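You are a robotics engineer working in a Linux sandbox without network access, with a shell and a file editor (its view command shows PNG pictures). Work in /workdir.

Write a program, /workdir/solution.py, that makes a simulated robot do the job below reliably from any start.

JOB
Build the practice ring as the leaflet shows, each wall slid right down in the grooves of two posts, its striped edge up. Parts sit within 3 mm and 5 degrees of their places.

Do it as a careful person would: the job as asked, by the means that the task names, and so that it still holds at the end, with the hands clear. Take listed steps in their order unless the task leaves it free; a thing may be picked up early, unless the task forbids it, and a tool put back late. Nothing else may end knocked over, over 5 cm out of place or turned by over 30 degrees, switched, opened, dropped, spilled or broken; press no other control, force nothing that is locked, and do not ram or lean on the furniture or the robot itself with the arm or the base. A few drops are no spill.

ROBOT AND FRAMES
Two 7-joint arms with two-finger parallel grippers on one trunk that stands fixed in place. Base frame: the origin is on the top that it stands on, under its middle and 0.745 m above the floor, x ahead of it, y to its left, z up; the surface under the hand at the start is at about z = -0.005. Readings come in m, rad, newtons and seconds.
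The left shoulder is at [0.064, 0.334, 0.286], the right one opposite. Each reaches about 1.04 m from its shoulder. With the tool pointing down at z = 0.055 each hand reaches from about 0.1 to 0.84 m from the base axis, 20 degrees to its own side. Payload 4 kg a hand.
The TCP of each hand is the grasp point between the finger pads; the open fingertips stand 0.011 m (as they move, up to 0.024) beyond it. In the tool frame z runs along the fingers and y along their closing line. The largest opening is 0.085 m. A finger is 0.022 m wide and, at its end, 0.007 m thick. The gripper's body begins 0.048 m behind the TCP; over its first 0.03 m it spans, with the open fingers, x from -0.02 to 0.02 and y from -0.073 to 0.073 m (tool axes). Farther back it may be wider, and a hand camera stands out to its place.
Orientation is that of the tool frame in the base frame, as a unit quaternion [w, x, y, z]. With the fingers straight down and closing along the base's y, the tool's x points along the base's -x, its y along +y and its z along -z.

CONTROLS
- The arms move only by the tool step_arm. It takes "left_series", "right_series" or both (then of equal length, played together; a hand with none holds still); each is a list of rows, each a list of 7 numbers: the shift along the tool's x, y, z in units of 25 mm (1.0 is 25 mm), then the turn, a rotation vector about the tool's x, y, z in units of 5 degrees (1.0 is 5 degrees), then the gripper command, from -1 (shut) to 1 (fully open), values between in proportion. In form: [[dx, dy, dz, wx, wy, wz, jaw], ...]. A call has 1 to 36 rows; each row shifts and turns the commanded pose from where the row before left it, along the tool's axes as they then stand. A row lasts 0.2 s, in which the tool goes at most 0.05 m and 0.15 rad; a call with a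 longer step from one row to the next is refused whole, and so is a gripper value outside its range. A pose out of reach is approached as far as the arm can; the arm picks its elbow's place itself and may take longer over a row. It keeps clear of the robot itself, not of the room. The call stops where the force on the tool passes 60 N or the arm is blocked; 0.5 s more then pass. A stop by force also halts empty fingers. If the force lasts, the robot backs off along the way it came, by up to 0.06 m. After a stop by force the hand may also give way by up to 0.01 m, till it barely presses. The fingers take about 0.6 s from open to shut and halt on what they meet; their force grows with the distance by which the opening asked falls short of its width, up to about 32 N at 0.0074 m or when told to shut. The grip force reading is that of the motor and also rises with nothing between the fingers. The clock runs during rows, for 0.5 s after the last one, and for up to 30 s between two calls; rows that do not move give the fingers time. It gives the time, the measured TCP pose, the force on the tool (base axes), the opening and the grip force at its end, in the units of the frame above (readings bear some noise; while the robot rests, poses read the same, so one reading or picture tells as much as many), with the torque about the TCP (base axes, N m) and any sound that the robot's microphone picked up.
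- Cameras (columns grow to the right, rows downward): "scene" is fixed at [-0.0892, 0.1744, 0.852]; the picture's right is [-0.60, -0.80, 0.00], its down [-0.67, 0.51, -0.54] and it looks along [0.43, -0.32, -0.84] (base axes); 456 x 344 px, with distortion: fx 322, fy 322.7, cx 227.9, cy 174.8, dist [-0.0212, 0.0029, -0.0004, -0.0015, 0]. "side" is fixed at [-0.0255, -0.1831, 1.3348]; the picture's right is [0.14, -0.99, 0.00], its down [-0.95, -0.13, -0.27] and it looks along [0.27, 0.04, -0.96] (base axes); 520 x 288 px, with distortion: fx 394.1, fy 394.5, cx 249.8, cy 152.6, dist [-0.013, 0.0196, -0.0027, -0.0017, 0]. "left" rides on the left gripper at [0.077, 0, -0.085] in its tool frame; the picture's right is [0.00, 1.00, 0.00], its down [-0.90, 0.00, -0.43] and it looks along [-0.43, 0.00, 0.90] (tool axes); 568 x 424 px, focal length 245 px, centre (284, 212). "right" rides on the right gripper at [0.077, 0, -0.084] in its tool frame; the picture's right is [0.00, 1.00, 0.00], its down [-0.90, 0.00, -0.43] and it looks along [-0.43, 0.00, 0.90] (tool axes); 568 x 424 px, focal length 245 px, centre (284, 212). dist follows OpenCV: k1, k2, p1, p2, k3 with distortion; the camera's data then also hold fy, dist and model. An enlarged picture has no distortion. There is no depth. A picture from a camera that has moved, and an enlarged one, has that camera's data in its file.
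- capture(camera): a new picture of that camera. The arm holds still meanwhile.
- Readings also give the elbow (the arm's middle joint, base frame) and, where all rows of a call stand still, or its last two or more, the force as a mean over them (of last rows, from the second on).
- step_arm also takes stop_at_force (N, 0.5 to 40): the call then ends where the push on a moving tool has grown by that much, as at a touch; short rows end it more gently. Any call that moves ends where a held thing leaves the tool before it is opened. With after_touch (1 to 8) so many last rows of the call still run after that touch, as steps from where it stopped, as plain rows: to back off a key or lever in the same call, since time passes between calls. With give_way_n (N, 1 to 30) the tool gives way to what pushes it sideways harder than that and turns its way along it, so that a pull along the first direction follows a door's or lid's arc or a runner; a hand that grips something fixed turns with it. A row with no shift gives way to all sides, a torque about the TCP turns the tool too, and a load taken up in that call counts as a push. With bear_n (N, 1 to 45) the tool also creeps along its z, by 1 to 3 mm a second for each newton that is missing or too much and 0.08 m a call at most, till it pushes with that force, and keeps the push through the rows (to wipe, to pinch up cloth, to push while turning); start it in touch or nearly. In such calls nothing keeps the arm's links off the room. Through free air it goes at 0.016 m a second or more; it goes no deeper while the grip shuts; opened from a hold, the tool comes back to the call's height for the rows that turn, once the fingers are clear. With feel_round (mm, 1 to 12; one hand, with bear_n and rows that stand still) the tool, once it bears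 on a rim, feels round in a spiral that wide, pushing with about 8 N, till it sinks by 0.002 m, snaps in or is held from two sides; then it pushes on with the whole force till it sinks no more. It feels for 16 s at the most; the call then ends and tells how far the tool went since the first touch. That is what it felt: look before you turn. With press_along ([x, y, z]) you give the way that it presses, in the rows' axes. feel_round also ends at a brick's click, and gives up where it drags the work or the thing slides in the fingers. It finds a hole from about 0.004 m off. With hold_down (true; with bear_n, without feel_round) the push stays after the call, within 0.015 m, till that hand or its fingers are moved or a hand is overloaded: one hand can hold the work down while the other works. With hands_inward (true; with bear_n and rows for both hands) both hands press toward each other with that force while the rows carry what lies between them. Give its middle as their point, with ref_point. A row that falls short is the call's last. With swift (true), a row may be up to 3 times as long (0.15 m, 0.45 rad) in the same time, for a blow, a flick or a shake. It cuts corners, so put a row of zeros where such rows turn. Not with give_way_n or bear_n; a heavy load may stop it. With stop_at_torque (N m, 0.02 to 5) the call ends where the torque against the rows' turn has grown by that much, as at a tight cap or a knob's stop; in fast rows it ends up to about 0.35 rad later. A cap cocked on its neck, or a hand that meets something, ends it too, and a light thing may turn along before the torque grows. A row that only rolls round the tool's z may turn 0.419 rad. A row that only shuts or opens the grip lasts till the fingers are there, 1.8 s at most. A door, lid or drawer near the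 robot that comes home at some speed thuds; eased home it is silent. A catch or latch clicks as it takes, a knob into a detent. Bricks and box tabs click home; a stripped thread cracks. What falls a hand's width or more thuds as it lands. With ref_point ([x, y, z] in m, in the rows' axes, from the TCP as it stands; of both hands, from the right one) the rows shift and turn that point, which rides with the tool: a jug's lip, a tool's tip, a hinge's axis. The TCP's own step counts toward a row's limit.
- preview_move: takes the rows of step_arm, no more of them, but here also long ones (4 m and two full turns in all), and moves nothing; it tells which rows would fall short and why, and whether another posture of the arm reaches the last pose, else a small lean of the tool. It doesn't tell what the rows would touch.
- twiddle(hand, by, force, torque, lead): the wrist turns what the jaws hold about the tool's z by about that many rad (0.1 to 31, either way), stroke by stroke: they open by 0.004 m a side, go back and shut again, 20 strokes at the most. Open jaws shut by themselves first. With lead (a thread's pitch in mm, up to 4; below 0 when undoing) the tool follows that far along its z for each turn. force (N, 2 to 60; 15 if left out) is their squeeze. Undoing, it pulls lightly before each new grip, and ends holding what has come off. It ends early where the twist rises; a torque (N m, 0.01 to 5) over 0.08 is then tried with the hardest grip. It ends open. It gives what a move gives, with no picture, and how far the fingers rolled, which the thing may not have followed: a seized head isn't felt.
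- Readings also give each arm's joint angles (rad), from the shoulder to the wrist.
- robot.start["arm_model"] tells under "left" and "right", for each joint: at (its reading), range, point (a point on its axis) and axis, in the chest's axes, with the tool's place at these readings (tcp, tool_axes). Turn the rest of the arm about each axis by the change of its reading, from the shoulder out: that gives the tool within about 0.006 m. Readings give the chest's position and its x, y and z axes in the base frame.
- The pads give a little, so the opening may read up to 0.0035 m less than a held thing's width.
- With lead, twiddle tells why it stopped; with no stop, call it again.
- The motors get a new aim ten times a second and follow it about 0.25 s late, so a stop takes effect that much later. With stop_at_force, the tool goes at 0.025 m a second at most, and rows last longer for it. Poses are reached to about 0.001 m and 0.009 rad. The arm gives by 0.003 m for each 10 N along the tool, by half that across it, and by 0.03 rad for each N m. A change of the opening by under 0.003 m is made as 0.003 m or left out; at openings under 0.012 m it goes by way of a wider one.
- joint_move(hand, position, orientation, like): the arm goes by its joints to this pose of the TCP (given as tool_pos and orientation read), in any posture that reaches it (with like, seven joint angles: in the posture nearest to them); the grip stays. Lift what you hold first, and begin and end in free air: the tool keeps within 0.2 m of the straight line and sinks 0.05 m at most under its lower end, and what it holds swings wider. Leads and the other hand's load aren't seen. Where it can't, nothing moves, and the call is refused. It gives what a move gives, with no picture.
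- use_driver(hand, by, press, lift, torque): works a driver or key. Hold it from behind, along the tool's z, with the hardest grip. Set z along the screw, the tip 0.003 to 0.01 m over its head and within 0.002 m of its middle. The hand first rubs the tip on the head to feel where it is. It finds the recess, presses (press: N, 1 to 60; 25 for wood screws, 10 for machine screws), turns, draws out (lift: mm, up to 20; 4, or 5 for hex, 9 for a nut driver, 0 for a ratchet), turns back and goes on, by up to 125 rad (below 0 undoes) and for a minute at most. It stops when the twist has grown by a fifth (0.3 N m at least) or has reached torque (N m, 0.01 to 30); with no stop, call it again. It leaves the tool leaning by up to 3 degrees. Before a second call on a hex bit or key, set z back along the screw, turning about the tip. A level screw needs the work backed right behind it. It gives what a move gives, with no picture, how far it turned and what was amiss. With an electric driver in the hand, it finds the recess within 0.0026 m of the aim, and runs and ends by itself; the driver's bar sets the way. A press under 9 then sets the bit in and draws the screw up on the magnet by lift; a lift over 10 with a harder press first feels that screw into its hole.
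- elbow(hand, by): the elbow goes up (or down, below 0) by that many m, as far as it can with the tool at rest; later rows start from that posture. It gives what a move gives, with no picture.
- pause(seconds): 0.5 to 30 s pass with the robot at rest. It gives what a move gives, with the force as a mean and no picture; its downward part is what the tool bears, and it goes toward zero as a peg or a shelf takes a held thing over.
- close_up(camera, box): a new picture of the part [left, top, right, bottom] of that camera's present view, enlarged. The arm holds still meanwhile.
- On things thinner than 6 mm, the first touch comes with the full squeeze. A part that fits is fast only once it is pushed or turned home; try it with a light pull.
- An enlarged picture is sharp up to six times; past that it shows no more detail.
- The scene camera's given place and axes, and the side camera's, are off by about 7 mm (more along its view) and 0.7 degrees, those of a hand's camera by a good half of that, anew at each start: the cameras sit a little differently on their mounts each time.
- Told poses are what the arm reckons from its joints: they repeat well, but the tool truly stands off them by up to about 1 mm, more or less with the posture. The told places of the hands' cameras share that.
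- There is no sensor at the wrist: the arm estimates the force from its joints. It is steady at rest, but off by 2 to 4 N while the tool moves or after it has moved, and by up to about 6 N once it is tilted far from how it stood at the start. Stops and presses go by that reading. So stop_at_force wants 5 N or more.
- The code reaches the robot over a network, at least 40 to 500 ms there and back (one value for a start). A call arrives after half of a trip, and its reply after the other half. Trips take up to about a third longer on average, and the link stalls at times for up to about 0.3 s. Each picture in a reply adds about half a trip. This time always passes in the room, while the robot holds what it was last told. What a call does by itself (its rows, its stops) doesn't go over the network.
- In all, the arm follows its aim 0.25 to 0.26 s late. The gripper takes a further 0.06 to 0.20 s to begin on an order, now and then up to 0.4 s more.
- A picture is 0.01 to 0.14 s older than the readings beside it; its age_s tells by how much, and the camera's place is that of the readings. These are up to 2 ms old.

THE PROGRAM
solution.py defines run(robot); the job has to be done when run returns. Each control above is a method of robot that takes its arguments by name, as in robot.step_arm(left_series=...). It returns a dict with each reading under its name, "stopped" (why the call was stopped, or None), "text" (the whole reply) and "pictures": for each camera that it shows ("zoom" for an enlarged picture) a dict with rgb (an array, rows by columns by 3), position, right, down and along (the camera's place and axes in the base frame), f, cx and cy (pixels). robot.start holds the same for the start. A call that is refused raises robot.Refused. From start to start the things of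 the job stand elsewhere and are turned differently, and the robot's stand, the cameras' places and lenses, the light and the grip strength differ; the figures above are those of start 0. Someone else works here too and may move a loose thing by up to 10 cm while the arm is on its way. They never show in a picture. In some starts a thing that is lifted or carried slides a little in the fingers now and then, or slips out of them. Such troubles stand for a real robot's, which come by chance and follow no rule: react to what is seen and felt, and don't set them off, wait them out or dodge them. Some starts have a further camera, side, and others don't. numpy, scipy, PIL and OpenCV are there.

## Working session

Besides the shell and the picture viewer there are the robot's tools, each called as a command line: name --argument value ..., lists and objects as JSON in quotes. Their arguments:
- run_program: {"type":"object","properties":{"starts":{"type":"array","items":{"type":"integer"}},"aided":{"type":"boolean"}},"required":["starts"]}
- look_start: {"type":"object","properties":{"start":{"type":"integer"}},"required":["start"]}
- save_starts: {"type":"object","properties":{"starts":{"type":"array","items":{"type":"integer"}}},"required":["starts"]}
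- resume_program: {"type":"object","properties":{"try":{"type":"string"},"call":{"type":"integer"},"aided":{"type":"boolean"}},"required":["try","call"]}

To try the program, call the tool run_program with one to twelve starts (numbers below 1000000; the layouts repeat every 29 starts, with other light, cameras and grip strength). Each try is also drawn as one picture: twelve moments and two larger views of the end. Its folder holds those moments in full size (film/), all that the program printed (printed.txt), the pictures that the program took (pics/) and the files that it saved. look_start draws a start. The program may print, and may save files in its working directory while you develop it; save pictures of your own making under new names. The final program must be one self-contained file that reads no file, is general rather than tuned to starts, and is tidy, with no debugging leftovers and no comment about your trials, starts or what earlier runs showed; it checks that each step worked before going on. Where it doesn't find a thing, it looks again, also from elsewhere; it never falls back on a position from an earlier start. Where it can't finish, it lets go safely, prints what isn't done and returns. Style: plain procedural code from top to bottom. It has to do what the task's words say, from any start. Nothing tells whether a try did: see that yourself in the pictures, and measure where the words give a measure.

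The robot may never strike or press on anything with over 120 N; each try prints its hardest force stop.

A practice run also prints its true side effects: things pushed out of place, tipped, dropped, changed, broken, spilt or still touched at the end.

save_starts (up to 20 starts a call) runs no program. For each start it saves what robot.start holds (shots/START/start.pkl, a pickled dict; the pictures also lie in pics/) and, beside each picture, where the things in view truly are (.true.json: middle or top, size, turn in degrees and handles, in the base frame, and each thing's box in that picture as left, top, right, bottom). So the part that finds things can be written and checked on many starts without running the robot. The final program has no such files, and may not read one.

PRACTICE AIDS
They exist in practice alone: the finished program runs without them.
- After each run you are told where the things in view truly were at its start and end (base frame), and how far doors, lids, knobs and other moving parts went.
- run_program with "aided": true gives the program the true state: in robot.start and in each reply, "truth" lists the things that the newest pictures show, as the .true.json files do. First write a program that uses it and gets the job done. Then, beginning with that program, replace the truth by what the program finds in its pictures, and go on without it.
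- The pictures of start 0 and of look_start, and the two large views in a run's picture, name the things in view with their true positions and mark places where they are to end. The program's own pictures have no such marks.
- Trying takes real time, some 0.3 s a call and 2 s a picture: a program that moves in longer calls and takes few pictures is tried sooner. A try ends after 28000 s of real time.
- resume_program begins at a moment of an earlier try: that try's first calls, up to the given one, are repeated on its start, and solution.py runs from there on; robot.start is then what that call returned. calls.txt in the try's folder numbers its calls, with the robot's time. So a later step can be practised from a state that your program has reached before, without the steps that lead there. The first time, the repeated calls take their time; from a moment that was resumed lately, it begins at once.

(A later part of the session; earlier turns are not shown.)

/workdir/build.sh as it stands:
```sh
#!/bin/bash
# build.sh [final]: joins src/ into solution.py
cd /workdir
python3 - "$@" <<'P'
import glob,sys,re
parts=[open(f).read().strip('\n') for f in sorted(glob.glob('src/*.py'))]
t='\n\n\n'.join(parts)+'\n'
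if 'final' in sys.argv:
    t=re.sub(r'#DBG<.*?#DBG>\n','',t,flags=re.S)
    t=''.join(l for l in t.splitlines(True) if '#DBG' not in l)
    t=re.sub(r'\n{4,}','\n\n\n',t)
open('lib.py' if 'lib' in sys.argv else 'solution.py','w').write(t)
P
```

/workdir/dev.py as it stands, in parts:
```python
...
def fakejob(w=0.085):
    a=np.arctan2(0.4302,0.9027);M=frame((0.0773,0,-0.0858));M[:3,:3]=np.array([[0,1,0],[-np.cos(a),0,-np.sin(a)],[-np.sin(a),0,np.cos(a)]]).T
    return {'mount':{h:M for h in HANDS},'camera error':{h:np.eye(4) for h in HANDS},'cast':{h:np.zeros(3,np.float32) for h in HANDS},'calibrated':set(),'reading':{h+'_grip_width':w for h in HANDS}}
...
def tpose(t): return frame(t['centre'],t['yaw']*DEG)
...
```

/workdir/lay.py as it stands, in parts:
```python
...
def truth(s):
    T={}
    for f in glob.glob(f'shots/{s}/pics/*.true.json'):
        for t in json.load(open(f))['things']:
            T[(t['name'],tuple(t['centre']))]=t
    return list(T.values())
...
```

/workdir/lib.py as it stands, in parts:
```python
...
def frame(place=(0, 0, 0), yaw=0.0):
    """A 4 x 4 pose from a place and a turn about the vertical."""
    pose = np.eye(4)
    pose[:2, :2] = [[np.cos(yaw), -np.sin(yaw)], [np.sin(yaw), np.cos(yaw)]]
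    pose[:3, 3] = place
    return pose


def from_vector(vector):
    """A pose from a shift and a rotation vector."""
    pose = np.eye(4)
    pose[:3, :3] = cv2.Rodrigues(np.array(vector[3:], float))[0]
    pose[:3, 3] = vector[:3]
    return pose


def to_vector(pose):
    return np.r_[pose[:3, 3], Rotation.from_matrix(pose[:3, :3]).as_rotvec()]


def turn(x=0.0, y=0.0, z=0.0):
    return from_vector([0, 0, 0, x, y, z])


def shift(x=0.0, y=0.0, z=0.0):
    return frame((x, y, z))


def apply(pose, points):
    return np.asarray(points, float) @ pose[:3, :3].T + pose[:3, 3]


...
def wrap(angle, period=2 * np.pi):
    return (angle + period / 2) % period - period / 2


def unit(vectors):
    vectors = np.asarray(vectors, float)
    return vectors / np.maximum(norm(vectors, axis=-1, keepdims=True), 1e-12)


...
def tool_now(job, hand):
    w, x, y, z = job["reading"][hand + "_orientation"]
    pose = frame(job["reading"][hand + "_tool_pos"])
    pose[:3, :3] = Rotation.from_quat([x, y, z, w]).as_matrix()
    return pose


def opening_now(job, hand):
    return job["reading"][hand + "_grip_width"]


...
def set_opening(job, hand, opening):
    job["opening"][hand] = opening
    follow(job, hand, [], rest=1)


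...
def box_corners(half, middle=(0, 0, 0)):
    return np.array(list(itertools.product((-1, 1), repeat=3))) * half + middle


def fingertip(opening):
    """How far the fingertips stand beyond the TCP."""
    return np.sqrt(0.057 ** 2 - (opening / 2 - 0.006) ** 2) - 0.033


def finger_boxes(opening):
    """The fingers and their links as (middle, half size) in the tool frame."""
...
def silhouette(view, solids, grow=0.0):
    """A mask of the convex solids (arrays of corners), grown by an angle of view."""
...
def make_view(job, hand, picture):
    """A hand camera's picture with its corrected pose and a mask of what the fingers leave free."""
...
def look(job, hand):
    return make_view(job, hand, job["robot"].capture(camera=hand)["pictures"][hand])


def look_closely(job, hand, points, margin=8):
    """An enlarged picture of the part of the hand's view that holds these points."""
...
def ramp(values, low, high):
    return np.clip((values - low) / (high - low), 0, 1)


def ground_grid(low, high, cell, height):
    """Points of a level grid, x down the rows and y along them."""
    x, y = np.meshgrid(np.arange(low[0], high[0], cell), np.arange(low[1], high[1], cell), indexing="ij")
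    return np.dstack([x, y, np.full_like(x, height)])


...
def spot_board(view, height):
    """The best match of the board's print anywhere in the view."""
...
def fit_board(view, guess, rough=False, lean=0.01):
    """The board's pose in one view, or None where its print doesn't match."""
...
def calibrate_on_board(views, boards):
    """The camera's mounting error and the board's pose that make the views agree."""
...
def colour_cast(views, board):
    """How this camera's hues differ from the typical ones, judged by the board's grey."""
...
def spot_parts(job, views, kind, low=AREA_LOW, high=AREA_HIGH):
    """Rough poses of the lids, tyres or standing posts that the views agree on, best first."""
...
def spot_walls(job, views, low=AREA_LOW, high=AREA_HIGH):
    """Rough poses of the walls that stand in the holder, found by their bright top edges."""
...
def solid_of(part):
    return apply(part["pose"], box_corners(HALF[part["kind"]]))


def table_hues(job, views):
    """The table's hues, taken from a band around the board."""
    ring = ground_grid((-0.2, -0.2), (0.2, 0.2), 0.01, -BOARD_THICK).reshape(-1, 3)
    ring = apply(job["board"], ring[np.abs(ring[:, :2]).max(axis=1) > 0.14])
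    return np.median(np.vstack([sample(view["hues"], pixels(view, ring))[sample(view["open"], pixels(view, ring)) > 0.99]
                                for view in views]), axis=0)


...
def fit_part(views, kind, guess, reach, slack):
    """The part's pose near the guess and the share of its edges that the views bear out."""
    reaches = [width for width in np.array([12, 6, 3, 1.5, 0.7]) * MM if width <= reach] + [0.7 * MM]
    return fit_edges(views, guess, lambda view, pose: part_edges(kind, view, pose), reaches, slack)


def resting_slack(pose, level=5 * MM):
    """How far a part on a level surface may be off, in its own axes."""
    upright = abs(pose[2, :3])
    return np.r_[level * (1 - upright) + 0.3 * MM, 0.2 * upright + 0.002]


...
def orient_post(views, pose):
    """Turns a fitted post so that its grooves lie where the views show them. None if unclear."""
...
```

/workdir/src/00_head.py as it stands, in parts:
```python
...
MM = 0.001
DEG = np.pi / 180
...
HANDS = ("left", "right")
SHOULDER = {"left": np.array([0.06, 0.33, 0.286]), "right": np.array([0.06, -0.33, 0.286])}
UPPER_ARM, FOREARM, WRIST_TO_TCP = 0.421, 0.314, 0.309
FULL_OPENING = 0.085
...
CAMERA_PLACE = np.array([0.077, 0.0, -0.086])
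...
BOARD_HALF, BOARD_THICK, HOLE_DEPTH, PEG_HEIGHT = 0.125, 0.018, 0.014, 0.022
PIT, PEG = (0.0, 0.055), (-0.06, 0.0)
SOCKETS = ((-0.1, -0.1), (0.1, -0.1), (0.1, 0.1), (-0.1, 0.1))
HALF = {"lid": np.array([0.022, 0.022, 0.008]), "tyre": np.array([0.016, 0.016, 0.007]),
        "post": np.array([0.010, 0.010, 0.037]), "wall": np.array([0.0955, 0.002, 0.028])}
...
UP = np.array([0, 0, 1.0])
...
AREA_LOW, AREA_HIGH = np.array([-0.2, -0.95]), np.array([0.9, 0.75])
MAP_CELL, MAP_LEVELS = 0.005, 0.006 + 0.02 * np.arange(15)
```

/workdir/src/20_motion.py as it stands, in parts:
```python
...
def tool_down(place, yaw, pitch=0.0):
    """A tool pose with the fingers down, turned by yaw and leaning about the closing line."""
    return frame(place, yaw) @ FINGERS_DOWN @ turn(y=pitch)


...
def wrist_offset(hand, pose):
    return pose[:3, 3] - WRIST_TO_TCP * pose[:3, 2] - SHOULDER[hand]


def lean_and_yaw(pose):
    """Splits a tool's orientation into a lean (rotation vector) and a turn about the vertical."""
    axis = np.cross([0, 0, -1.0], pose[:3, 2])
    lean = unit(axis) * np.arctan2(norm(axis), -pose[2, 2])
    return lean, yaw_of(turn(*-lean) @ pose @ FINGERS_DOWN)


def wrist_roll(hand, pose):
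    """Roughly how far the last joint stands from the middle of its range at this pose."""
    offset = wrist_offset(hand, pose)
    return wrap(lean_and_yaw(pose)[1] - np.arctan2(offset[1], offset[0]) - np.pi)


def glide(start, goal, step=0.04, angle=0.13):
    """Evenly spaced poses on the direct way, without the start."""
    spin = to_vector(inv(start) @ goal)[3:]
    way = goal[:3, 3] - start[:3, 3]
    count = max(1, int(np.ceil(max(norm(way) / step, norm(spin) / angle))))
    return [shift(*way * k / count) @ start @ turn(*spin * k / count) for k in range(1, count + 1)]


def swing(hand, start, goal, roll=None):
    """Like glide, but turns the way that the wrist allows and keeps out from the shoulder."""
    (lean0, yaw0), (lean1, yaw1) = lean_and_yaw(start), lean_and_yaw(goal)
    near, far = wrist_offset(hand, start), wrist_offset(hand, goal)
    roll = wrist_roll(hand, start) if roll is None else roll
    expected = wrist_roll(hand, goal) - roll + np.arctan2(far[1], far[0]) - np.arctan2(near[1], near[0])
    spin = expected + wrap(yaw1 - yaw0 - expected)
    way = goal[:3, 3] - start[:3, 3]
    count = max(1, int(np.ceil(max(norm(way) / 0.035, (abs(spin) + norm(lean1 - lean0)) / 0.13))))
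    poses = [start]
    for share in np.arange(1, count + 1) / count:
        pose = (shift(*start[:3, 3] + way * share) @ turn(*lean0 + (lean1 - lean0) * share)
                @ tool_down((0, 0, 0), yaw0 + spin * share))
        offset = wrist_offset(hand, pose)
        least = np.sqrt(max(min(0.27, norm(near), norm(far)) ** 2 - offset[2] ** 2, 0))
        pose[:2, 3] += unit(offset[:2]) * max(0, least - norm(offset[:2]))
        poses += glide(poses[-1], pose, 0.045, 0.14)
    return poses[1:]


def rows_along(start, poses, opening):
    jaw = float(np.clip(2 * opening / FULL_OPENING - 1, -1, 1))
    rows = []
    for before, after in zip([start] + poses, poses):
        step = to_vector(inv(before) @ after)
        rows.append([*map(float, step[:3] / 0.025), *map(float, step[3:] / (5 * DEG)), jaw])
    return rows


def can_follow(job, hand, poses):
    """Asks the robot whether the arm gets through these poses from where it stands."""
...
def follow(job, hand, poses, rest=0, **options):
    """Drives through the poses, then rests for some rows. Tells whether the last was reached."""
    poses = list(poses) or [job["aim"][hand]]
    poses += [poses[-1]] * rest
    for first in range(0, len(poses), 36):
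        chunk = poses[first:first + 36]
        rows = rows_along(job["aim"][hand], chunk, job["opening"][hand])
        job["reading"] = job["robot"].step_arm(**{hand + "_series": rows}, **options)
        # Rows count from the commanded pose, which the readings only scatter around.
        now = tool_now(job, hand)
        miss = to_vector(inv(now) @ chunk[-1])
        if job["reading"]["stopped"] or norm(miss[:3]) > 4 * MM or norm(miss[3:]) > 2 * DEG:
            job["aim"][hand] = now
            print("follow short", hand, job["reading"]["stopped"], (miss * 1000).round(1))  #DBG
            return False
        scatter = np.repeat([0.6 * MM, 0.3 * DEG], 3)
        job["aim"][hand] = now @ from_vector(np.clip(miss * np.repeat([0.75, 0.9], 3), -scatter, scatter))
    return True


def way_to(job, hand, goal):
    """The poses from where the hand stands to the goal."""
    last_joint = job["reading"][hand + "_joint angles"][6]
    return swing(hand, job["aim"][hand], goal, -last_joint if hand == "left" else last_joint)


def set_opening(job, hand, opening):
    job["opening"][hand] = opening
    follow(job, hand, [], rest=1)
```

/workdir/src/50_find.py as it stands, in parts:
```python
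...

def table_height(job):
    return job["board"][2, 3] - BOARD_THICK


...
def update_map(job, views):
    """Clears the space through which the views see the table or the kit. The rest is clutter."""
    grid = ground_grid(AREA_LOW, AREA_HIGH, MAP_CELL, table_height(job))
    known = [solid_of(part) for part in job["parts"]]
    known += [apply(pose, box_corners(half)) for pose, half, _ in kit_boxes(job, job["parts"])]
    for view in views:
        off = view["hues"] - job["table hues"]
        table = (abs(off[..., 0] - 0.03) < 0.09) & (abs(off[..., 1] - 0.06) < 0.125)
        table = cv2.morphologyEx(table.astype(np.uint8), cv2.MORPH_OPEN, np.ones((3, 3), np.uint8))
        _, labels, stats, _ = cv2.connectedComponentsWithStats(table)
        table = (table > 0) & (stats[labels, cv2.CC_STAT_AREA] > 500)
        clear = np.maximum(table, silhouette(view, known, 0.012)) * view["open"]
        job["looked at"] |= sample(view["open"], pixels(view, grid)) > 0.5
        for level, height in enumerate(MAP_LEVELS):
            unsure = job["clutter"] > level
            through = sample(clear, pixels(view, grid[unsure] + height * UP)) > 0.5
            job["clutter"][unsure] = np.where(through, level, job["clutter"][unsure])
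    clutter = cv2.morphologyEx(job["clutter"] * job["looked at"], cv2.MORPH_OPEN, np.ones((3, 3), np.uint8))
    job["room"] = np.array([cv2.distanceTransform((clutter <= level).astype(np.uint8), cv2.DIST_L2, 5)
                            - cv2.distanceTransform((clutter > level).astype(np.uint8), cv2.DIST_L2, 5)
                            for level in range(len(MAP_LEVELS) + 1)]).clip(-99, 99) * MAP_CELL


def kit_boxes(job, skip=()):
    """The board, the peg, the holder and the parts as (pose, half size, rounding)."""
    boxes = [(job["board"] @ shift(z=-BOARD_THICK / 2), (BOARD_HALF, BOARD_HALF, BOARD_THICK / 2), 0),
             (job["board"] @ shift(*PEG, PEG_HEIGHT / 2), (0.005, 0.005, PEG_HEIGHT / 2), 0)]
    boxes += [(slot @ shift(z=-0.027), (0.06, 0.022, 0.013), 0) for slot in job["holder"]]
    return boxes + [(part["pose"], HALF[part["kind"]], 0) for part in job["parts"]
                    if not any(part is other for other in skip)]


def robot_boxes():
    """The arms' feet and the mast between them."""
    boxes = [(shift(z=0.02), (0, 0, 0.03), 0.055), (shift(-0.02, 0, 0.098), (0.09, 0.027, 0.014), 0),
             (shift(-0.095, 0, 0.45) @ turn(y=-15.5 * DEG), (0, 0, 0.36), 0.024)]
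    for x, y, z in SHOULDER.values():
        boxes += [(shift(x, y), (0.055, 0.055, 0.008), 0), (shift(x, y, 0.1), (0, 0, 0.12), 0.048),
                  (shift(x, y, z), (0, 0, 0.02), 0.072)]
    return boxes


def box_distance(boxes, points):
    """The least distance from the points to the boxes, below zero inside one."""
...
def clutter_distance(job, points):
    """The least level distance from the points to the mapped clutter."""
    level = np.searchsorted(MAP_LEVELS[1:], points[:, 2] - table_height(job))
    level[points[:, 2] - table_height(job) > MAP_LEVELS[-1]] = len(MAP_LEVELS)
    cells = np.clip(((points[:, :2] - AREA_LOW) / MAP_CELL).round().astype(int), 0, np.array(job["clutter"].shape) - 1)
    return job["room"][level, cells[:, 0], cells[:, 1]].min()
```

View /workdir/v/a.png

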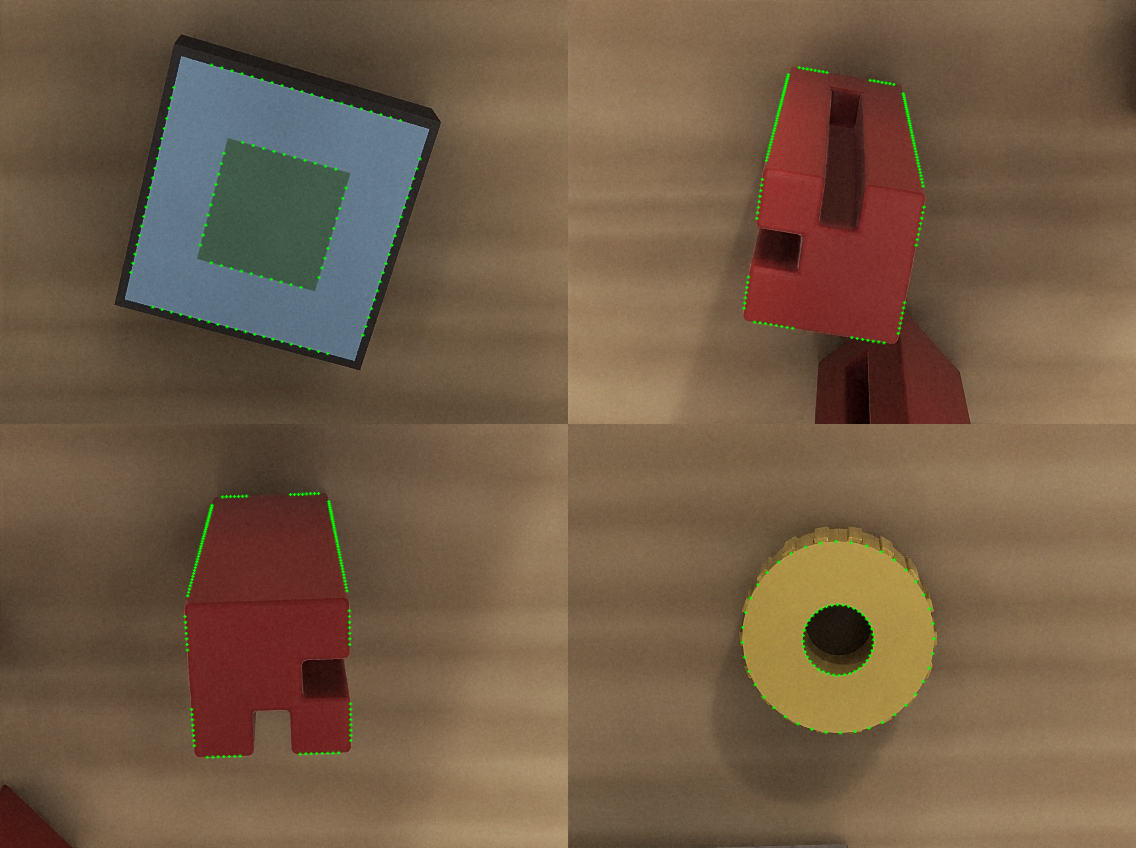

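```bash
cd /workdir && python3 - <<'E'
import re
p='src/50_find.py';t=open(p).read()
t=t.replace('''def table_height(job):
    return job["board"][2, 3] - BOARD_THICK
''','''def table_height(job):
    return ROUGH_TABLE if job["board"] is None else job["board"][2, 3] - BOARD_THICK
''')
t=t.replace('''    known += [apply(pose, box_corners(half)) for pose, half, _ in kit_boxes(job, job["parts"])]
''','''    known += [apply(pose, box_corners(half)) for pose, half, _ in floor_boxes(job)[1:] + kit_boxes(job, job["parts"])]
''')
a=t.index('def kit_boxes');b=t.index('def robot_boxes')
t=t[:a]+'''def floor_boxes(job):
    """The table and the board as boxes: (pose, half size, rounding)."""
    boxes = [(shift(z=table_height(job) - 1), (3, 3, 1), 0)]
    if job["board"] is not None:
        boxes.append((job["board"] @ shift(z=-BOARD_THICK / 2), (BOARD_HALF, BOARD_HALF, BOARD_THICK / 2), 0))
    return boxes


def kit_boxes(job, skip=()):
    """The peg, the holder and the parts."""
    if job["board"] is None:
        return []
    boxes = [(job["board"] @ shift(*PEG, PEG_HEIGHT / 2), (0.005, 0.005, PEG_HEIGHT / 2), 0)]
    boxes += [(slot @ shift(z=-0.027), (0.06, 0.022, 0.013), 0) for slot in job["holder"]]
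    return boxes + [(part["pose"], HALF[part["kind"]], 0) for part in job["parts"]
                    if not any(part is other for other in skip)]


'''+t[b:]
open(p,'w').write(t)
p='src/00_head.py';t=open(p).read()
t=t.replace('''MAP_CELL, MAP_LEVELS''','''ROUGH_TABLE, TRAVEL_HEIGHT = -0.005, 0.095
MAP_CELL, MAP_LEVELS''')
open(p,'w').write(t)
E
cat > src/05_dbg.py <<'E'
#DBG<
job_debug = {}
LOG = []


def log(job, *items):
    def show(x):
        if isinstance(x, np.ndarray):
            return "[" + " ".join("%.4g" % round(v, 3) for v in x.ravel()) + "]"
        return "%.3f" % x if isinstance(x, (float, np.floating)) else str(x)
    LOG.append("%4d %6.1f " % (job.get("calls", [0])[0], job["reading"].get("time", 0)) + " ".join(map(show, items)))


def mmdeg(pose):
    return (to_vector(pose) * np.repeat([1000, 1 / DEG], 3)).round(2)


class Counted:
    def __init__(self, robot, calls):
        self.robot, self.calls, self.start, self.Refused = robot, calls, robot.start, robot.Refused

    def __getattr__(self, name):
        def call(**kw):
            self.calls[0] += 1
            return getattr(self.robot, name)(**kw)
        return call
#DBG>
E
cat > src/60_plan.py <<'E'
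# ---------------------------------------------------------------- choosing poses and ways

def box_points(middle, half, spacing):
    """Points all over a box's surface."""
    axes = [np.linspace(-size, size, int(np.ceil(2 * size / spacing)) + 1) for size in half]
    points = np.stack(np.meshgrid(*axes), -1).reshape(-1, 3)
    return points[np.any(abs(points) > np.array(half) - 1e-9, axis=1)] + middle


def hand_points(opening):
    """Points on the fingers, the camera and the wrist, in the tool frame."""
    points = [box_points(middle, half, 0.55 * half[0] + MM) for middle, half in finger_boxes(opening)]
    points.append(box_points((0.0725, 0, -0.105), (0.0325, 0.025, 0.03), 0.02))
    angles = np.arange(0, 360, 20) * DEG
    for back in np.arange(0.078, 0.36, 0.025):
        radius = 0.06 if 0.14 < back < 0.2 else 0.047
        points.append(np.column_stack([radius * np.cos(angles), radius * np.sin(angles), 0 * angles - back]))
    return np.vstack(points)


def reach_cost(hand, pose):
    """How near the pose lies to the arm's limits; infinite beyond them."""
    offset = wrist_offset(hand, pose)
    span, roll = norm(offset), abs(wrist_roll(hand, pose))
    if not 0.245 < span < 0.722 or norm(offset[:2]) < 0.1 or roll > 172 * DEG:
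        return np.inf
    line, along = offset / span, (UPPER_ARM ** 2 - FOREARM ** 2 + span ** 2) / (2 * span)
    elbow = along * line + np.sqrt(UPPER_ARM ** 2 - along ** 2) * unit(UP - line[2] * line)
    bend = np.arccos(np.clip(unit(offset - elbow) @ pose[:3, 2], -1, 1))
    if bend > 114 * DEG:
        return np.inf
    return (ramp(-span, -0.29, -0.245) + ramp(span, 0.66, 0.722) + ramp(bend, 95 * DEG, 114 * DEG)
            + ramp(roll, 135 * DEG, 172 * DEG) + 0.3 * span)


def crowding(job, points, skip=()):
    """How close the points come to anything; infinite where they would touch."""
    things, robot = box_distance(kit_boxes(job, skip), points), box_distance(robot_boxes(), points)
    if things < 1.5 * MM or robot < 6 * MM or box_distance(floor_boxes(job), points) < 0.3 * MM:
        return np.inf
    clutter = clutter_distance(job, points)
    return (2 * ramp(-things, -0.009, 0) ** 2 + 3 * ramp(-robot, -0.04, 0) ** 2
            + 2 * ramp(-clutter, -0.02, 0) + 60 * max(0, -clutter))


def raised(job, pose, points, extra=0.0):
    """The pose lifted until all the points pass over the kit."""
    return shift(z=max(0, table_height(job) + TRAVEL_HEIGHT + extra - apply(pose, points)[:, 2].min())) @ pose


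def ways(job, hand, goal):
    """Ways up, across and down to the goal, clear of things with what the hand holds; best first."""
    start, held = job["aim"][hand], job["held"][hand]
    points = hand_points(job["opening"][hand])[::3]
    if held:
        points = np.vstack([points, apply(held["in hand"], box_points(0, HALF[held["kind"]], 0.02))])
    last_joint = job["reading"][hand + "_joint angles"][6] * (-1 if hand == "left" else 1)
    stops = [None] if job["board"] is None else [None, job["board"][:2, 3], (SHOULDER[hand][:2] * 0.4 + [0.22, 0])]
    found = []
    for extra, stop in itertools.product((0, 0.07, 0.2), stops):
        first, last = raised(job, start, points, extra), raised(job, goal, points, extra)
        across = swing(hand, first, last, last_joint, stop)
        across = [raised(job, pose, points) for pose in across]
        costs = [crowding(job, apply(pose, points), [held]) for pose in across[::2] + [first, last]]
        poses = [start]
        for pose in [first] + across + [goal]:
            if not np.allclose(pose, poses[-1], atol=1e-5):
                poses += glide(poses[-1], pose, 0.046, 0.141)
        found.append((max(costs) + np.mean(costs) + 8 * extra + 0.4 * (stop is not None), poses[1:] or [goal]))
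        if found[-1][0] < 0.4:
            yield found.pop()[1]
    yield from (poses for cost, poses in sorted(found, key=lambda item: item[0])[:4] if cost < np.inf)


def travel(job, hand, goal):
    """Takes the hand to the goal, with the other one parked. Tells whether it got there."""
    if job["busy"] not in (None, hand):
        park(job, job["busy"])
    for poses in ways(job, hand, goal):
        if can_follow(job, hand, poses):
            job["busy"] = hand
            return follow(job, hand, poses, rest=2)
    log(job, "no way", hand, goal[:3, 3], lean_and_yaw(goal)[0], wrist_roll(hand, goal))  #DBG
    return False


def park(job, hand):
    if not travel(job, hand, job["park"][hand]):
        follow(job, hand, glide(job["aim"][hand], raised(job, job["aim"][hand], hand_points(0), 0.25)))
        travel(job, hand, job["park"][hand])
    job["busy"] = None


def grips(kind):
    """Ways to hold a part: the tool's pose in the part's frame, and what speaks against it."""
    half = HALF[kind]
    found = []
    for yaw in np.arange(0, 360, {"tyre": 30, "wall": 180}.get(kind, 90)) * DEG:
        for pitch in np.array([0, -12, 12, -24, 24, -36, 36, -48, 48]) * DEG:
            cost = (pitch / (22 * DEG)) ** 2
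            if kind == "post":
                choices = [(0, 0.024, 0.013, 0)]
            elif kind == "wall":
                choices = [(along, half[2] - 0.021 + 0.022 * abs(np.sin(pitch)), 0, 30 * abs(along + 0.012))
                           for along in (-0.012, -0.04, 0.03)]
            else:
                choices = [(0, (-0.0045 if kind == "tyre" else -0.001) + 0.01 * abs(np.sin(pitch)), 0, 0)]
            for along, height, beyond, extra in choices:
                tips = frame(yaw=yaw) @ tool_down((along, 0, height), 0, pitch)
                found.append((tips @ shift(z=beyond - fingertip(2 * half[1])), cost + extra))
    return found


def gape(kind):
    """The opening with which the fingers pass round a part."""
    return 2 * HALF[kind][1] + 0.013


def hold_cost(job, hand, part, tool, points):
    """What speaks against coming down to this tool pose and leaving it again."""
    cost = max(reach_cost(hand, tool), reach_cost(hand, shift(z=0.06) @ tool))
    if cost < np.inf:
        around = apply(tool, points)
        cost += crowding(job, np.vstack([around, around[::3] + 0.04 * UP, around[::3] + 0.09 * UP]), [part])
    return cost


def plans(job, parts, places):
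    """Ways to bring one of the parts to one of the places: (cost, hand, part, grip, place, goal)."""
    kind = parts[0]["kind"]
    points = np.vstack([hand_points(gape(kind)), hand_points(2 * HALF[kind][1])[::2]])
    turns = np.arange(0, 360, {"lid": 90, "tyre": 30, "post": 360, "wall": 180}[kind]) * DEG
    found, known = [], {}
    for hand, (grip, grip_cost) in itertools.product(sorted(job["calibrated"]), grips(kind)):
        picks = [(hold_cost(job, hand, part, part["pose"] @ grip, points), part) for part in parts]
        for place, spin in itertools.product(places, turns if min(cost for cost, _ in picks) < np.inf else []):
            goal = place["pose"] @ frame(yaw=spin)
            tool = job["board"] @ shift(z=place["let go"]) @ goal @ grip
            key = (hand, *(tool.round(4) + 0.0).ravel())
            if key not in known:
                known[key] = hold_cost(job, hand, None, tool, points)
            found += [(grip_cost + cost + known[key] + 0.1 * (hand != job["busy"]), hand, part, grip, place, goal)
                      for cost, part in picks]
    return sorted((plan for plan in found if plan[0] < np.inf), key=lambda plan: plan[0])


def ring_places():
    """Where the parts belong, in the board's frame, how far above that they meet their seat
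    and at what height above it the fingers have to let go."""
    places = [("the lid", "lid", frame((*PIT, HALF["lid"][2] - HOLE_DEPTH)), HOLE_DEPTH, 0.0085),
              ("the tyre", "tyre", frame((*PEG, HALF["tyre"][2])), PEG_HEIGHT, 0)]
    for k, corner in enumerate(SOCKETS):
        middle = np.mean([corner, SOCKETS[(k + 1) % 4]], axis=0)
        places += [(f"post {k + 1}", "post", frame((*corner, HALF["post"][2] - HOLE_DEPTH), k * np.pi / 2), HOLE_DEPTH, 0),
                   (f"wall {k + 1}", "wall", frame((*middle, HALF["wall"][2]), k * np.pi / 2), 2 * HALF["post"][2] - HOLE_DEPTH, 0)]
    return [dict(zip(("name", "kind", "pose", "entry", "let go"), place), part=None) for place in places]
E
python3 - <<'E'
p='/workdir/src/20_motion.py';t=open(p).read()
a=t.index('def swing');b=t.index('def rows_along')
t=t[:a]+'''def swing(hand, start, goal, roll, stop=None):
    """Like glide, but turns the way that the wrist allows from its present roll, keeps out from
    the shoulder and, given a stop on the way, does its turning there."""
    (lean0, yaw0), (lean1, yaw1) = lean_and_yaw(start), lean_and_yaw(goal)
    near, far = wrist_offset(hand, start), wrist_offset(hand, goal)
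    expected = wrist_roll(hand, goal) - roll + np.arctan2(far[1], far[0]) - np.arctan2(near[1], near[0])
    spin = expected + wrap(yaw1 - yaw0 - expected)
    marks = [np.r_[start[:3, 3], lean0, yaw0], np.r_[goal[:3, 3], lean1, yaw0 + spin]]
    if stop is not None:
        marks[1:1] = [np.r_[stop, mark[2:]] for mark in marks]
    poses = [start]
    for before, after in zip(marks, marks[1:]):
        change = after - before
        count = max(1, int(np.ceil(max(norm(change[:3]) / 0.035, (norm(change[3:6]) + abs(change[6])) / 0.13))))
        for mark in np.linspace(before, after, count + 1)[1:]:
            pose = from_vector(mark[:6]) @ tool_down((0, 0, 0), mark[6])
            offset = wrist_offset(hand, pose)
            least = np.sqrt(max(min(0.27, norm(near), norm(far)) ** 2 - offset[2] ** 2, 0))
            pose[:2, 3] += unit(offset[:2]) * max(0, least - norm(offset[:2]))
            poses += glide(poses[-1], pose, 0.045, 0.14)
    return poses[1:]


'''+t[b:]
a=t.index('def way_to');b=t.index('def set_opening')
t=t[:a]+t[b:]
t=t.replace('''print("follow short", hand, job["reading"]["stopped"], (miss * 1000).round(1))''','''log(job, "follow short", hand, job["reading"]["stopped"], mmdeg(from_vector(miss)))''')
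open(p,'w').write(t)
E
./build.sh lib
cat > t6.py <<'E'
# offline planning on true layouts
from dev import *
import time,sys
KN={'pit lid':'lid','small yellow tyre':'tyre','corner post':'post','ring wall':'wall'}
def one(s):
    T=truth(s);job=fakejob();b=[t for t in T if 'board' in t['name']][0];job['board']=tpose(b)@shift(z=-.002)
    job['parts']=[{'kind':KN[t['name']],'pose':tpose(t)} for t in T if t['name'] in KN]
    for p in job['parts']: p['pose'][2,3]=table_height(job)+HALF[p['kind']][2]+(.012 if p['kind']=='wall' else 0)
    job['holder']=[p['pose'] for p in job['parts'] if p['kind']=='wall'];job['busy']=None
    job['calibrated']={h for h in HANDS if norm((job['board'][:3,3]-SHOULDER[h])[:2])<.62}
    g=ground_grid(AREA_LOW,AREA_HIGH,MAP_CELL,0);cl=np.zeros(g.shape[:2],np.uint8)
    for t in T:
        if t['name'] not in KN and 'board' not in t['name'] and 'holder' not in t['name']:
            cl[np.all(abs(apply(inv(tpose(t)),g))[...,:2]<np.array(t['size'][:2])/2,axis=-1)]=min(15,int(t['size'][2]/.02)+2)
    job['clutter']=cl;job['looked at']=np.ones_like(cl,bool);update_map(job,[])
    places=ring_places();out=[];t0=time.time()
    for kind in ('lid','tyre','post','wall'):
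        while True:
            ps=[p for p in job['parts'] if p['kind']==kind and 'done' not in p];pl=[p for p in places if p['kind']==kind and p['part'] is None]
            if not ps: break
            P=plans(job,ps,pl)
            if not P: out.append(kind+' NONE'*len(ps));break
            c,h,part,grip,place,goal=P[0];place['part']=part;part['done']=1;part['pose']=job['board']@goal
            out.append('%s:%s %.1f/%d'%(kind[0],h[0],c,round(norm(lean_and_yaw(grip)[0])/DEG)))
    return '%2d '%s+' '.join('%-10s'%o for o in out)+' %.0fs'%(time.time()-t0)
from multiprocessing import Pool
if __name__=='__main__':
    for l in Pool(4).map(one,range(29)): print(l)
E
nproc; OMP_NUM_THREADS=1 python3 t6.py
```

```text
2
 0 l:r 1.2/12 t:l 0.4/0  p:r 0.3/0  p:r 0.4/0  p:l 0.6/12 p:r 5.2/12 w:r 0.3/0  w:r 0.4/0  w:r 0.4/0  w:r 4.2/12 23s
 1 l:r 1.3/0  t:l 0.9/12 p:r 1.5/12 p:r 2.2/24 p:r 2.9/24 p:r 4.3/24 w:r 0.3/0  w:r 0.4/0  w:r 1.3/0  w:l 3.5/0  22s
 2 l:r 0.4/0  t:r 2.8/24 p:r 0.4/0  p:r 1.9/12 p:l 2.3/24 p:l 7.1/36 w:r 0.3/0  w:r 0.3/0  w:l 0.4/0  w:l 3.1/0  23s
 3 l:l 0.4/0  t:r 0.4/0  p:l 0.3/0  p:l 0.4/0  p:r 0.6/0  p:l 3.8/24 w:r 0.3/0  w:r 0.3/0  w:r 0.3/0  w:r 0.6/12 20s
 4 l:r 2.9/24 t:r 0.7/12 p:l 0.3/0  p:r 0.4/0  p:l 0.5/0  p:l 2.3/0  w:l 0.4/0  w:l 0.4/0  w:r 0.6/12 w:r 0.7/12 24s
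 5 l:r 0.4/0  t:r 0.7/12 p:r 0.3/0  p:r 0.6/12 p:r 1.2/12 p:r 1.7/24 w:r 0.4/0  w:r 0.4/0  w:r 0.4/0  w:r 0.7/0  12s
 6 l:r 0.4/0  t:r 0.5/0  p:r 0.3/0  p:r 0.3/0  p:r 0.4/0  p:r 0.8/12 w:r 0.4/0  w:r 0.4/0  w:r 0.4/0  w:r 0.4/0  13s
 7 l:l 1.4/0  t:l 0.3/0  p:r 0.4/0  p:r 0.4/0  p:l 0.5/0  p:r 3.8/0  w:r 0.3/0  w:r 0.3/0  w:r 0.5/0  w:r 1.1/12 25s
 8 l:r 0.4/0  t:r 0.7/12 p:r 0.3/0  p:r 0.4/0  p:r 0.7/12 p:r 2.2/24 w:r 0.4/0  w:r 0.4/0  w:r 1.0/0  w:r 1.8/12 11s
 9 l:r 0.8/12 t:r 0.4/0  p:r 0.4/0  p:r 0.4/0  p:r 0.9/12 p:r 1.0/12 w:r 0.3/0  w:r 0.3/0  w:r 0.4/0  w:r 3.5/0  27s
10 l:r 0.7/0  t:l 0.6/12 p:r 0.3/0  p:r 0.4/0  p:r 0.5/0  p:r 3.5/24 w:r 0.3/0  w:l 0.4/0  w:l 0.4/0  w:l 0.4/0  27s
11 l:l 0.3/0  t:l 0.3/0  p:l 0.3/0  p:r 0.7/12 p:r 0.8/12 p:l 2.5/24 w:r 0.3/0  w:r 0.3/0  w:l 0.4/0  w:l 3.6/0  27s
12 l:r 0.9/12 t:l 0.3/0  p:l 0.3/0  p:l 0.4/0  p:r 0.7/12 p:r 6.3/24 w:l 0.4/0  w:l 0.5/0  w:r 1.1/12 w:r 3.7/12 24s
13 l:r 0.4/0  t:l 0.4/0  p:l 0.3/0  p:l 0.4/0  p:l 0.7/12 p:l 2.4/0  w:r 0.3/0  w:r 0.5/0  w:r 0.6/12 w:r 3.5/0  21s
14 l:r 0.9/12 t:l 0.4/0  p:l 0.3/0  p:l 0.4/0  p:r 0.4/0  p:r 0.4/0  w:r 0.3/0  w:r 0.3/0  w:l 0.4/0  w:r 2.8/12 25s
15 l:r 0.7/12 t:r 0.4/0  p:r 0.3/0  p:r 0.6/0  p:r 1.3/12 p:r 2.5/12 w:r 0.3/0  w:r 0.3/0  w:r 0.4/0  w:r 3.6/0  26s
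16 l:r 0.4/0  t:l 0.3/0  p:l 0.3/0  p:r 0.4/0  p:l 0.7/12 p:r 11.6/24 w:r 0.3/0  w:r 0.3/0  w:r 0.4/0  w:r 3.3/0  29s
17 l:r 0.4/0  t:r 0.5/0  p:l 0.3/0  p:l 0.4/0  p:r 0.7/12 p:r 1.7/0  w:l 0.4/0  w:l 0.4/0  w:l 0.5/0  w:l 3.5/0  25s
18 l:l 1.6/0  t:r 0.4/0  p:l 0.3/0  p:l 0.3/0  p:r 0.6/0  p:l 2.5/24 w:r 0.3/0  w:r 0.4/0  w:l 0.4/0  w:l 0.7/12 27s
19 l:r 0.4/0  t:l 0.6/12 p:r 0.4/0  p:r 0.4/0  p:r 0.7/0  p:r 1.0/12 w:r 0.3/0  w:r 0.3/0  w:r 0.4/0  w:r 0.7/12 25s
20 l:l 0.4/0  t:r 0.4/0  p:l 0.3/0  p:l 0.5/0  p:l 0.6/12 p:r 1.3/12 w:l 0.4/0  w:l 0.8/0  w:l 1.6/0  w:r 6.5/12 21s
21 l:r 0.5/0  t:l 0.6/12 p:r 0.7/12 p:r 0.9/12 p:r 1.9/24 p:r 6.5/24 w:r 0.3/0  w:r 0.3/0  w:l 0.4/0  w:r 3.6/0  26s
22 l:r 3.4/36 t:r 0.4/0  p:l 0.3/0  p:l 0.4/0  p:r 0.4/0  p:r 3.8/24 w:l 0.4/0  w:l 0.5/0  w:r 1.3/12 w:r 2.4/12 21s
23 l:l 0.4/0  t:l 0.6/12 p:l 0.3/0  p:r 0.4/0  p:r 0.5/0  p:r 3.4/0  w:l 0.4/0  w:l 0.4/0  w:l 0.4/0  w:l 2.8/0  26s
24 l:l 0.3/0  t:l 0.3/0  p:r 0.4/0  p:l 0.6/12 p:l 0.9/12 p:l 1.7/24 w:r 0.3/0  w:r 0.3/0  w:r 0.4/0  w:r 0.4/0  24s
25 l:r 0.4/0  t:l 0.3/0  p:l 0.3/0  p:l 0.4/0  p:r 0.7/12 post NONE  w:l 0.4/0  w:l 0.4/0  w:l 1.0/0  w:r 5.2/12 13s
26 l:l 0.3/0  t:l 0.6/12 p:r 0.7/12 p:l 1.2/12 p:r 2.0/24 p:r 2.9/24 w:l 0.3/0  w:l 0.4/0  w:r 0.4/0  w:r 3.4/0  17s
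27 l:r 0.4/0  t:l 0.4/0  p:r 0.3/0  p:r 0.4/0  p:r 0.8/12 p:r 11.6/24 w:r 0.3/0  w:r 0.3/0  w:r 0.4/0  w:r 3.0/0  13s
28 l:l 0.4/0  t:l 0.4/0  p:l 0.3/0  p:l 0.3/0  p:r 0.7/12 p:r 0.8/0  w:r 0.3/0  w:r 0.6/12 w:r 0.6/12 w:r 0.6/12 18s
```

```bash
cd /workdir && cat > src/70_look.py <<'E'
# ---------------------------------------------------------------- looking around

def look_at(job, target, distance, hands=None, sight=-UP):
    """Brings a hand's camera over the target, looking about along sight. Returns that hand."""
    options = []
    for hand in sorted(hands or job["calibrated"]):
        points = hand_points(job["opening"][hand])[::3]
        for yaw, pitch, slant in itertools.product(range(0, 360, 30), (-15, 5, 25, 45), (-0.42, -0.05)):
            pose = tool_down((0, 0, 0), yaw * DEG, pitch * DEG)
            line = pose[:3, :3] @ unit([slant, 0, 1])
            pose = raised(job, shift(*target - distance * line - apply(pose, CAMERA_PLACE)) @ pose, points)
            cost = reach_cost(hand, pose) + 3 * norm(line - sight) + 0.4 * abs(pitch * DEG)
            if cost < np.inf:
                cost += crowding(job, apply(pose, points))
                cost += 0.1 * norm(to_vector(inv(job["aim"][hand]) @ pose)[3:]) if hand == job["busy"] else 1
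                options.append((cost, hand, pose))
    for cost, hand, pose in sorted(options, key=lambda option: option[0])[:8]:
        if cost < np.inf and travel(job, hand, pose):
            return hand
    return None


def find_board(job, hand):
    """The board's rough pose from a wide view of this hand, or None."""
    view = look(job, hand)
    return fit_board(view, spot_board(view, table_height(job) + BOARD_THICK), rough=True)


def set_board(job, board):
    """Notes the board's pose. What sits in it goes along."""
    for part in job["parts"]:
        if part["seated"]:
            part["pose"] = board @ inv(job["board"]) @ part["pose"]
    job["board"] = board


def refit_board(job, hand):
    """Measures the board from where the hand stands. Tells whether it is still where it was."""
    view = look(job, hand)
    held = job["held"][hand]
    if held:
        held["pose"] = view["tool"] @ held["in hand"]
    view["open"] *= 1 - silhouette(view, [apply(pose, box_corners(half)) for pose, half, _ in kit_boxes(job)], 0.012)
    board = fit_board(view, job["board"])
    log(job, "board", job_debug["board share"], None if board is None else mmdeg(inv(job["board"]) @ board))  #DBG
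    if board is not None:
        set_board(job, board)
    return board is not None


def calibrate(job, hand):
    """Looks at the board from several sides to learn how the camera sits. Returns the views."""
    middle = job["board"][:3, 3]
    outward = middle - SHOULDER[hand]
    views, boards = [], []
    for roll, pitch, distance, aside in ((-130, 0, 0.30, 0), (-65, 20, 0.34, 0.04), (0, 5, 0.42, 0),
                                         (65, -10, 0.28, -0.04), (130, 12, 0.32, 0)):
        pose = tool_down((0, 0, 0), np.arctan2(outward[1], outward[0]) + np.pi + roll * DEG, pitch * DEG)
        pose[:3, 3] = middle - apply(pose, CAMERA_PLACE + [0, aside, 0] + distance * unit([-0.17, 0, 1]))
        if reach_cost(hand, pose) < np.inf and travel(job, hand, pose):
            view = look(job, hand)
            board = fit_board(view, job["board"], rough=True, lean=0.03)
            if board is None:
                board = fit_board(view, spot_board(view, middle[2]), rough=True, lean=0.03)
            if board is not None:
                views.append(view)
                boards.append(board)
    if len(views) < 3:
        return []
    error, board, worst = calibrate_on_board(views, boards)
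    log(job, "calibrated", hand, len(views), worst, mmdeg(error), mmdeg(board))  #DBG
    if worst > 8:
        return []
    set_board(job, board)
    job["calibrated"].add(hand)
    job["camera error"][hand] = error
    for view in views:
        view["pose"] = view["told"] @ error
    job["cast"][hand] = colour_cast(views, board)
    for view in views:
        view["hues"] -= job["cast"][hand]
    return views


def zoom_on(job, hand, part, margin=8):
    """An enlarged picture of the part, with what stands before it masked out."""
    view = look_closely(job, hand, solid_of(part), margin)
    eye = view["pose"][:3, 3]
    nearer = [solid_of(other) for other in job["parts"] if other is not part and other["kind"] in ("post", "wall")
              and norm((other["pose"][:3, 3] - eye)[:2]) < norm((part["pose"][:3, 3] - eye)[:2])]
    if part["kind"] != "wall":
        view["open"] *= 1 - silhouette(view, nearer, 0.004)
    return view


def inspect(job, part, hands=None):
    """Measures a resting part from close by. Tells whether it is there and is what it seemed."""
    kind, views = part["kind"], []
    for sight in (-UP, unit([0.4, 0.3, -1]), unit([-0.4, -0.3, -1])):
        hand = look_at(job, part["pose"][:3, 3], 0.26 if kind == "wall" else 0.21, hands, sight)
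        if hand is None:
            continue
        views.append(zoom_on(job, hand, part, 20))
        if kind == "wall":
            guesses = [part["pose"] @ shift(x=along * MM) for along in (0, -9, 9, -18, 18, -27, 27)]
        else:
            guesses = [part["pose"] @ turn(*yaw * DEG * part["pose"][2, :3]) for yaw in range(0, 90, 18)]
        pose, share = max((fit_part(views, kind, guess, 6 * MM, resting_slack(guess)) for guess in guesses),
                          key=lambda fit: fit[1])
        if share > 0.7 and kind == "post":
            pose = orient_post(views, pose)
        log(job, "inspect", kind, hand, share, None if pose is None else mmdeg(pose), job_debug.pop("grooves", ""))  #DBG
        if share > 0.7 and pose is not None:
            part["pose"] = pose
            update_map(job, [look(job, hand)])
            return True
        if share < 0.3:
            break
    return False


def forget(job, part):
    job["parts"] = [other for other in job["parts"] if other is not part]


def parts_of(job, kind):
    return [part for part in job["parts"] if part["kind"] == kind]


def note_parts(job, views, kind):
    """Adds the parts of this kind that the views show and that aren't known yet."""
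    for pose in spot_walls(job, views) if kind == "wall" else spot_parts(job, views, kind):
        if box_distance([(part["pose"], HALF[kind], 0) for part in parts_of(job, kind)], pose[None, :3, 3]) > 8 * MM:
            job["parts"].append({"kind": kind, "pose": pose, "measured": False, "seated": False})
            log(job, "noted", kind, mmdeg(pose))  #DBG
            if kind == "wall":
                job["holder"].append(pose)


def gather(job, kind, around):
    """Searches, further and further out, until all parts of this kind are found and measured."""
    wanted = sum(place["kind"] == kind for place in job["places"])
    spots = ground_grid((0.0, -0.8), (0.61, 0.61), 0.14, table_height(job)).reshape(-1, 3)
    spots = list(spots[np.argsort(norm(spots - around, axis=1))])
    views = []
    while True:
        for part in parts_of(job, kind):
            if not part["measured"]:
                part["measured"] = inspect(job, part)
                if not part["measured"]:
                    forget(job, part)
        if len(parts_of(job, kind)) >= wanted or not spots:
            return [part for part in parts_of(job, kind) if not part["seated"]]
        hand = look_at(job, spots.pop(0), 0.42)
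        if hand:
            views.append(look(job, hand))
            note_parts(job, views, kind)
            update_map(job, views[-1:])
E
cat > src/80_handle.py <<'E'
# ---------------------------------------------------------------- handling the parts

def wrench(job, hand):
    return np.r_[job["reading"][hand + "_wrist_force"], job["reading"][hand + "_moment"]]


def sight_part(job, hand, part):
    """Measures a resting part from where the hand stands. Tells whether it is still there."""
    view = zoom_on(job, hand, part)
    pose, share = fit_part([view], part["kind"], part["pose"], 3 * MM, resting_slack(part["pose"]))
    log(job, "sight", part["kind"], share, mmdeg(inv(part["pose"]) @ pose))  #DBG
    if share > 0.6:
        part["pose"], part["in hand"] = pose, inv(view["tool"]) @ pose
    return share > 0.6


def lift(job, hand):
    """Takes the hand straight up until it and what it holds are clear of the kit."""
    points, held = hand_points(job["opening"][hand]), job["held"][hand]
    if held:
        points = np.vstack([points, apply(held["in hand"], box_corners(HALF[held["kind"]]))])
    return follow(job, hand, glide(job["aim"][hand], raised(job, job["aim"][hand], points), 0.015), rest=1)


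def measure_held(job, hand):
    part = job["held"][hand]
    part["pose"] = tool_now(job, hand) @ part["in hand"]
    view = look_closely(job, hand, solid_of(part), 14)
    guess = view["tool"] @ part["in hand"]
    pose, share = fit_part([view], part["kind"], guess, 3 * MM, np.repeat([3 * MM, 0.05], 3))
    log(job, "held free", share, mmdeg(inv(guess) @ pose), opening_now(job, hand))  #DBG
    pose, share = fit_part([view], part["kind"], guess, 3 * MM, np.array([0.3 * MM, 0.3 * MM, 0.02 * MM, 0.0002, 0.0002, 0.005]))
    log(job, "held tight", share, mmdeg(inv(guess) @ pose))  #DBG
    if share > 0.5:
        part["pose"], part["in hand"] = pose, inv(view["tool"]) @ pose
    return share > 0.5


def pick(job, hand, part, grip):
    """Grips the part and lifts it. Tells whether the hand holds it."""
    kind = part["kind"]
    job["opening"][hand] = gape(kind)
    if not travel(job, hand, raised(job, part["pose"] @ grip, hand_points(gape(kind)))):
        return False
    there = (sight_part(job, hand, part)
             and follow(job, hand, glide(job["aim"][hand], part["pose"] @ grip, 0.01), rest=2, stop_at_force=10)
             and sight_part(job, hand, part))
    if there:
        set_opening(job, hand, 0)
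        log(job, "gripped", kind, opening_now(job, hand), wrench(job, hand))  #DBG
        sight_part(job, hand, part)
        log(job, "in hand", mmdeg(grip @ part["in hand"]))  #DBG
        job["held"][hand] = part
        measure_held(job, hand)
    lift(job, hand)
    if there:
        measure_held(job, hand)
    return there


def bring(job, hand, pose, step=0.02, **options):
    """Moves the held part straight to a pose given in the board's frame."""
    goal = job["board"] @ pose @ inv(job["held"][hand]["in hand"])
    done = follow(job, hand, glide(job["aim"][hand], goal, step), rest=2, **options)
    log(job, "bring", (pose[:3, 3] * 1000).round(1), "off", mmdeg(inv(job["board"] @ pose) @ tool_now(job, hand) @ job["held"][hand]["in hand"]), wrench(job, hand))  #DBG
    return done


def seat_part(job, hand, place, goal):
    part = job["held"][hand]
    above = shift(z=place["entry"] + 4 * MM) @ goal
    if not travel(job, hand, job["board"] @ shift(z=0.02) @ above @ inv(part["in hand"])):
        return False
    for _ in range(2):
        measure_held(job, hand)
        refit_board(job, hand)
        bring(job, hand, above)
    measure_held(job, hand)
    refit_board(job, hand)
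    for attempt in range(4):
        rest = wrench(job, hand)
        bring(job, hand, shift(z=-7 * MM) @ above, 2 * MM)
        if (wrench(job, hand) - rest)[2] < 4:
            break
        measure_held(job, hand)
        bring(job, hand, above)
    else:
        return False
    bring(job, hand, shift(z=place["let go"] - 2 * MM * (place["let go"] == 0)) @ goal, 2 * MM, stop_at_force=12)
    measure_held(job, hand)
    return True


def let_go(job, hand):
    part = job["held"][hand]
    part["pose"] = tool_now(job, hand) @ part["in hand"]
    set_opening(job, hand, gape(part["kind"]))
    job["held"][hand] = None
    lift(job, hand)
E
cat > src/90_run.py <<'E'
# ---------------------------------------------------------------- the job

def new_job(robot):
    """What the program knows about the robot and the table."""
    cells = ground_grid(AREA_LOW, AREA_HIGH, MAP_CELL, 0).shape[:2]
    job = {"robot": robot, "reading": robot.start, "busy": None, "calibrated": set(), "board": None,
           "parts": [], "holder": [], "places": ring_places(),
           "clutter": np.full(cells, len(MAP_LEVELS), np.uint8), "looked at": np.zeros(cells, bool)}
    for hand in HANDS:
        picture, tool = robot.start["pictures"][hand], tool_now(job, hand)
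        outward = tool[:3, 3] - SHOULDER[hand]
        parked = frame(SHOULDER[hand] * [1, 1, 0], np.arctan2(outward[1], outward[0])) @ tool_down((0.36, 0, 0.7), np.pi, 45 * DEG)
        for name, value in (("aim", tool), ("opening", FULL_OPENING), ("held", None), ("park", parked),
                            ("mount", np.eye(4)), ("camera error", np.eye(4)), ("cast", np.zeros(3, np.float32))):
            job.setdefault(name, {})[hand] = value
        view = make_view(job, hand, picture)
        job["mount"][hand] = inv(tool) @ view["told"]
        job.setdefault("lens", {})[hand] = {"f": view["f"], "centre": view["centre"]}
    update_map(job, [])
    return job


def prepare(job):
    """Finds the board, calibrates the cameras on it and takes stock of the table."""
    for hand in HANDS:
        follow(job, hand, glide(job["aim"][hand], shift(z=max(0, 0.39 - job["aim"][hand][2, 3])) @ job["aim"][hand]))
        park(job, hand)
    for hand in HANDS:
        if job["board"] is None:
            job["board"] = find_board(job, hand)
    for y in (0, -0.2, 0.2, -0.4, 0.4, -0.6, 0.6):
        if job["board"] is None:
            hand = look_at(job, np.array([0.35, y, ROUGH_TABLE]), 0.52, HANDS)
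            job["board"] = find_board(job, hand) if hand else None
    if job["board"] is None:
        return False
    views = []
    for hand in HANDS[::-1] * 2:
        if hand not in job["calibrated"] and norm(job["board"][:2, 3] - SHOULDER[hand][:2]) < 0.62:
            views += calibrate(job, hand)
    if views:
        job["table hues"] = table_hues(job, views)
        for kind in HALF:
            note_parts(job, views, kind)
        update_map(job, views)
    return bool(views)


def build(job):
    for kind in HALF:
        for attempt in range(6):
            places = [place for place in job["places"] if place["kind"] == kind and not place["part"]]
            if not places:
                break
            parts = gather(job, kind, job["board"][:3, 3])
            options = plans(job, parts, places) if parts else []
            if not options:
                return
            cost, hand, part, grip, place, goal = options[0]
            log(job, "PLAN", place["name"], hand, cost, mmdeg(part["pose"]), norm(lean_and_yaw(grip)[0]) / DEG)  #DBG
            if not pick(job, hand, part, grip):
                part["measured"] = False
                continue
            done = seat_part(job, hand, place, goal)
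            let_go(job, hand)
            part["pose"] = job["board"] @ goal
            refit_board(job, hand)
            part["pose"] = job["board"] @ goal
            sight_part(job, hand, part)
            if not done:
                return
            place["part"], part["seated"] = part, True


def run(robot):
    calls = [0]  #DBG
    robot = Counted(robot, calls)  #DBG
    job = new_job(robot)
    job["calls"] = calls  #DBG
    try:
        if prepare(job):
            build(job)
        if job["busy"]:
            park(job, job["busy"])
    finally:
        open("log.txt", "w").write("\n".join(LOG) + "\n")  #DBG
E
./build.sh
```

```text
(no output)
```

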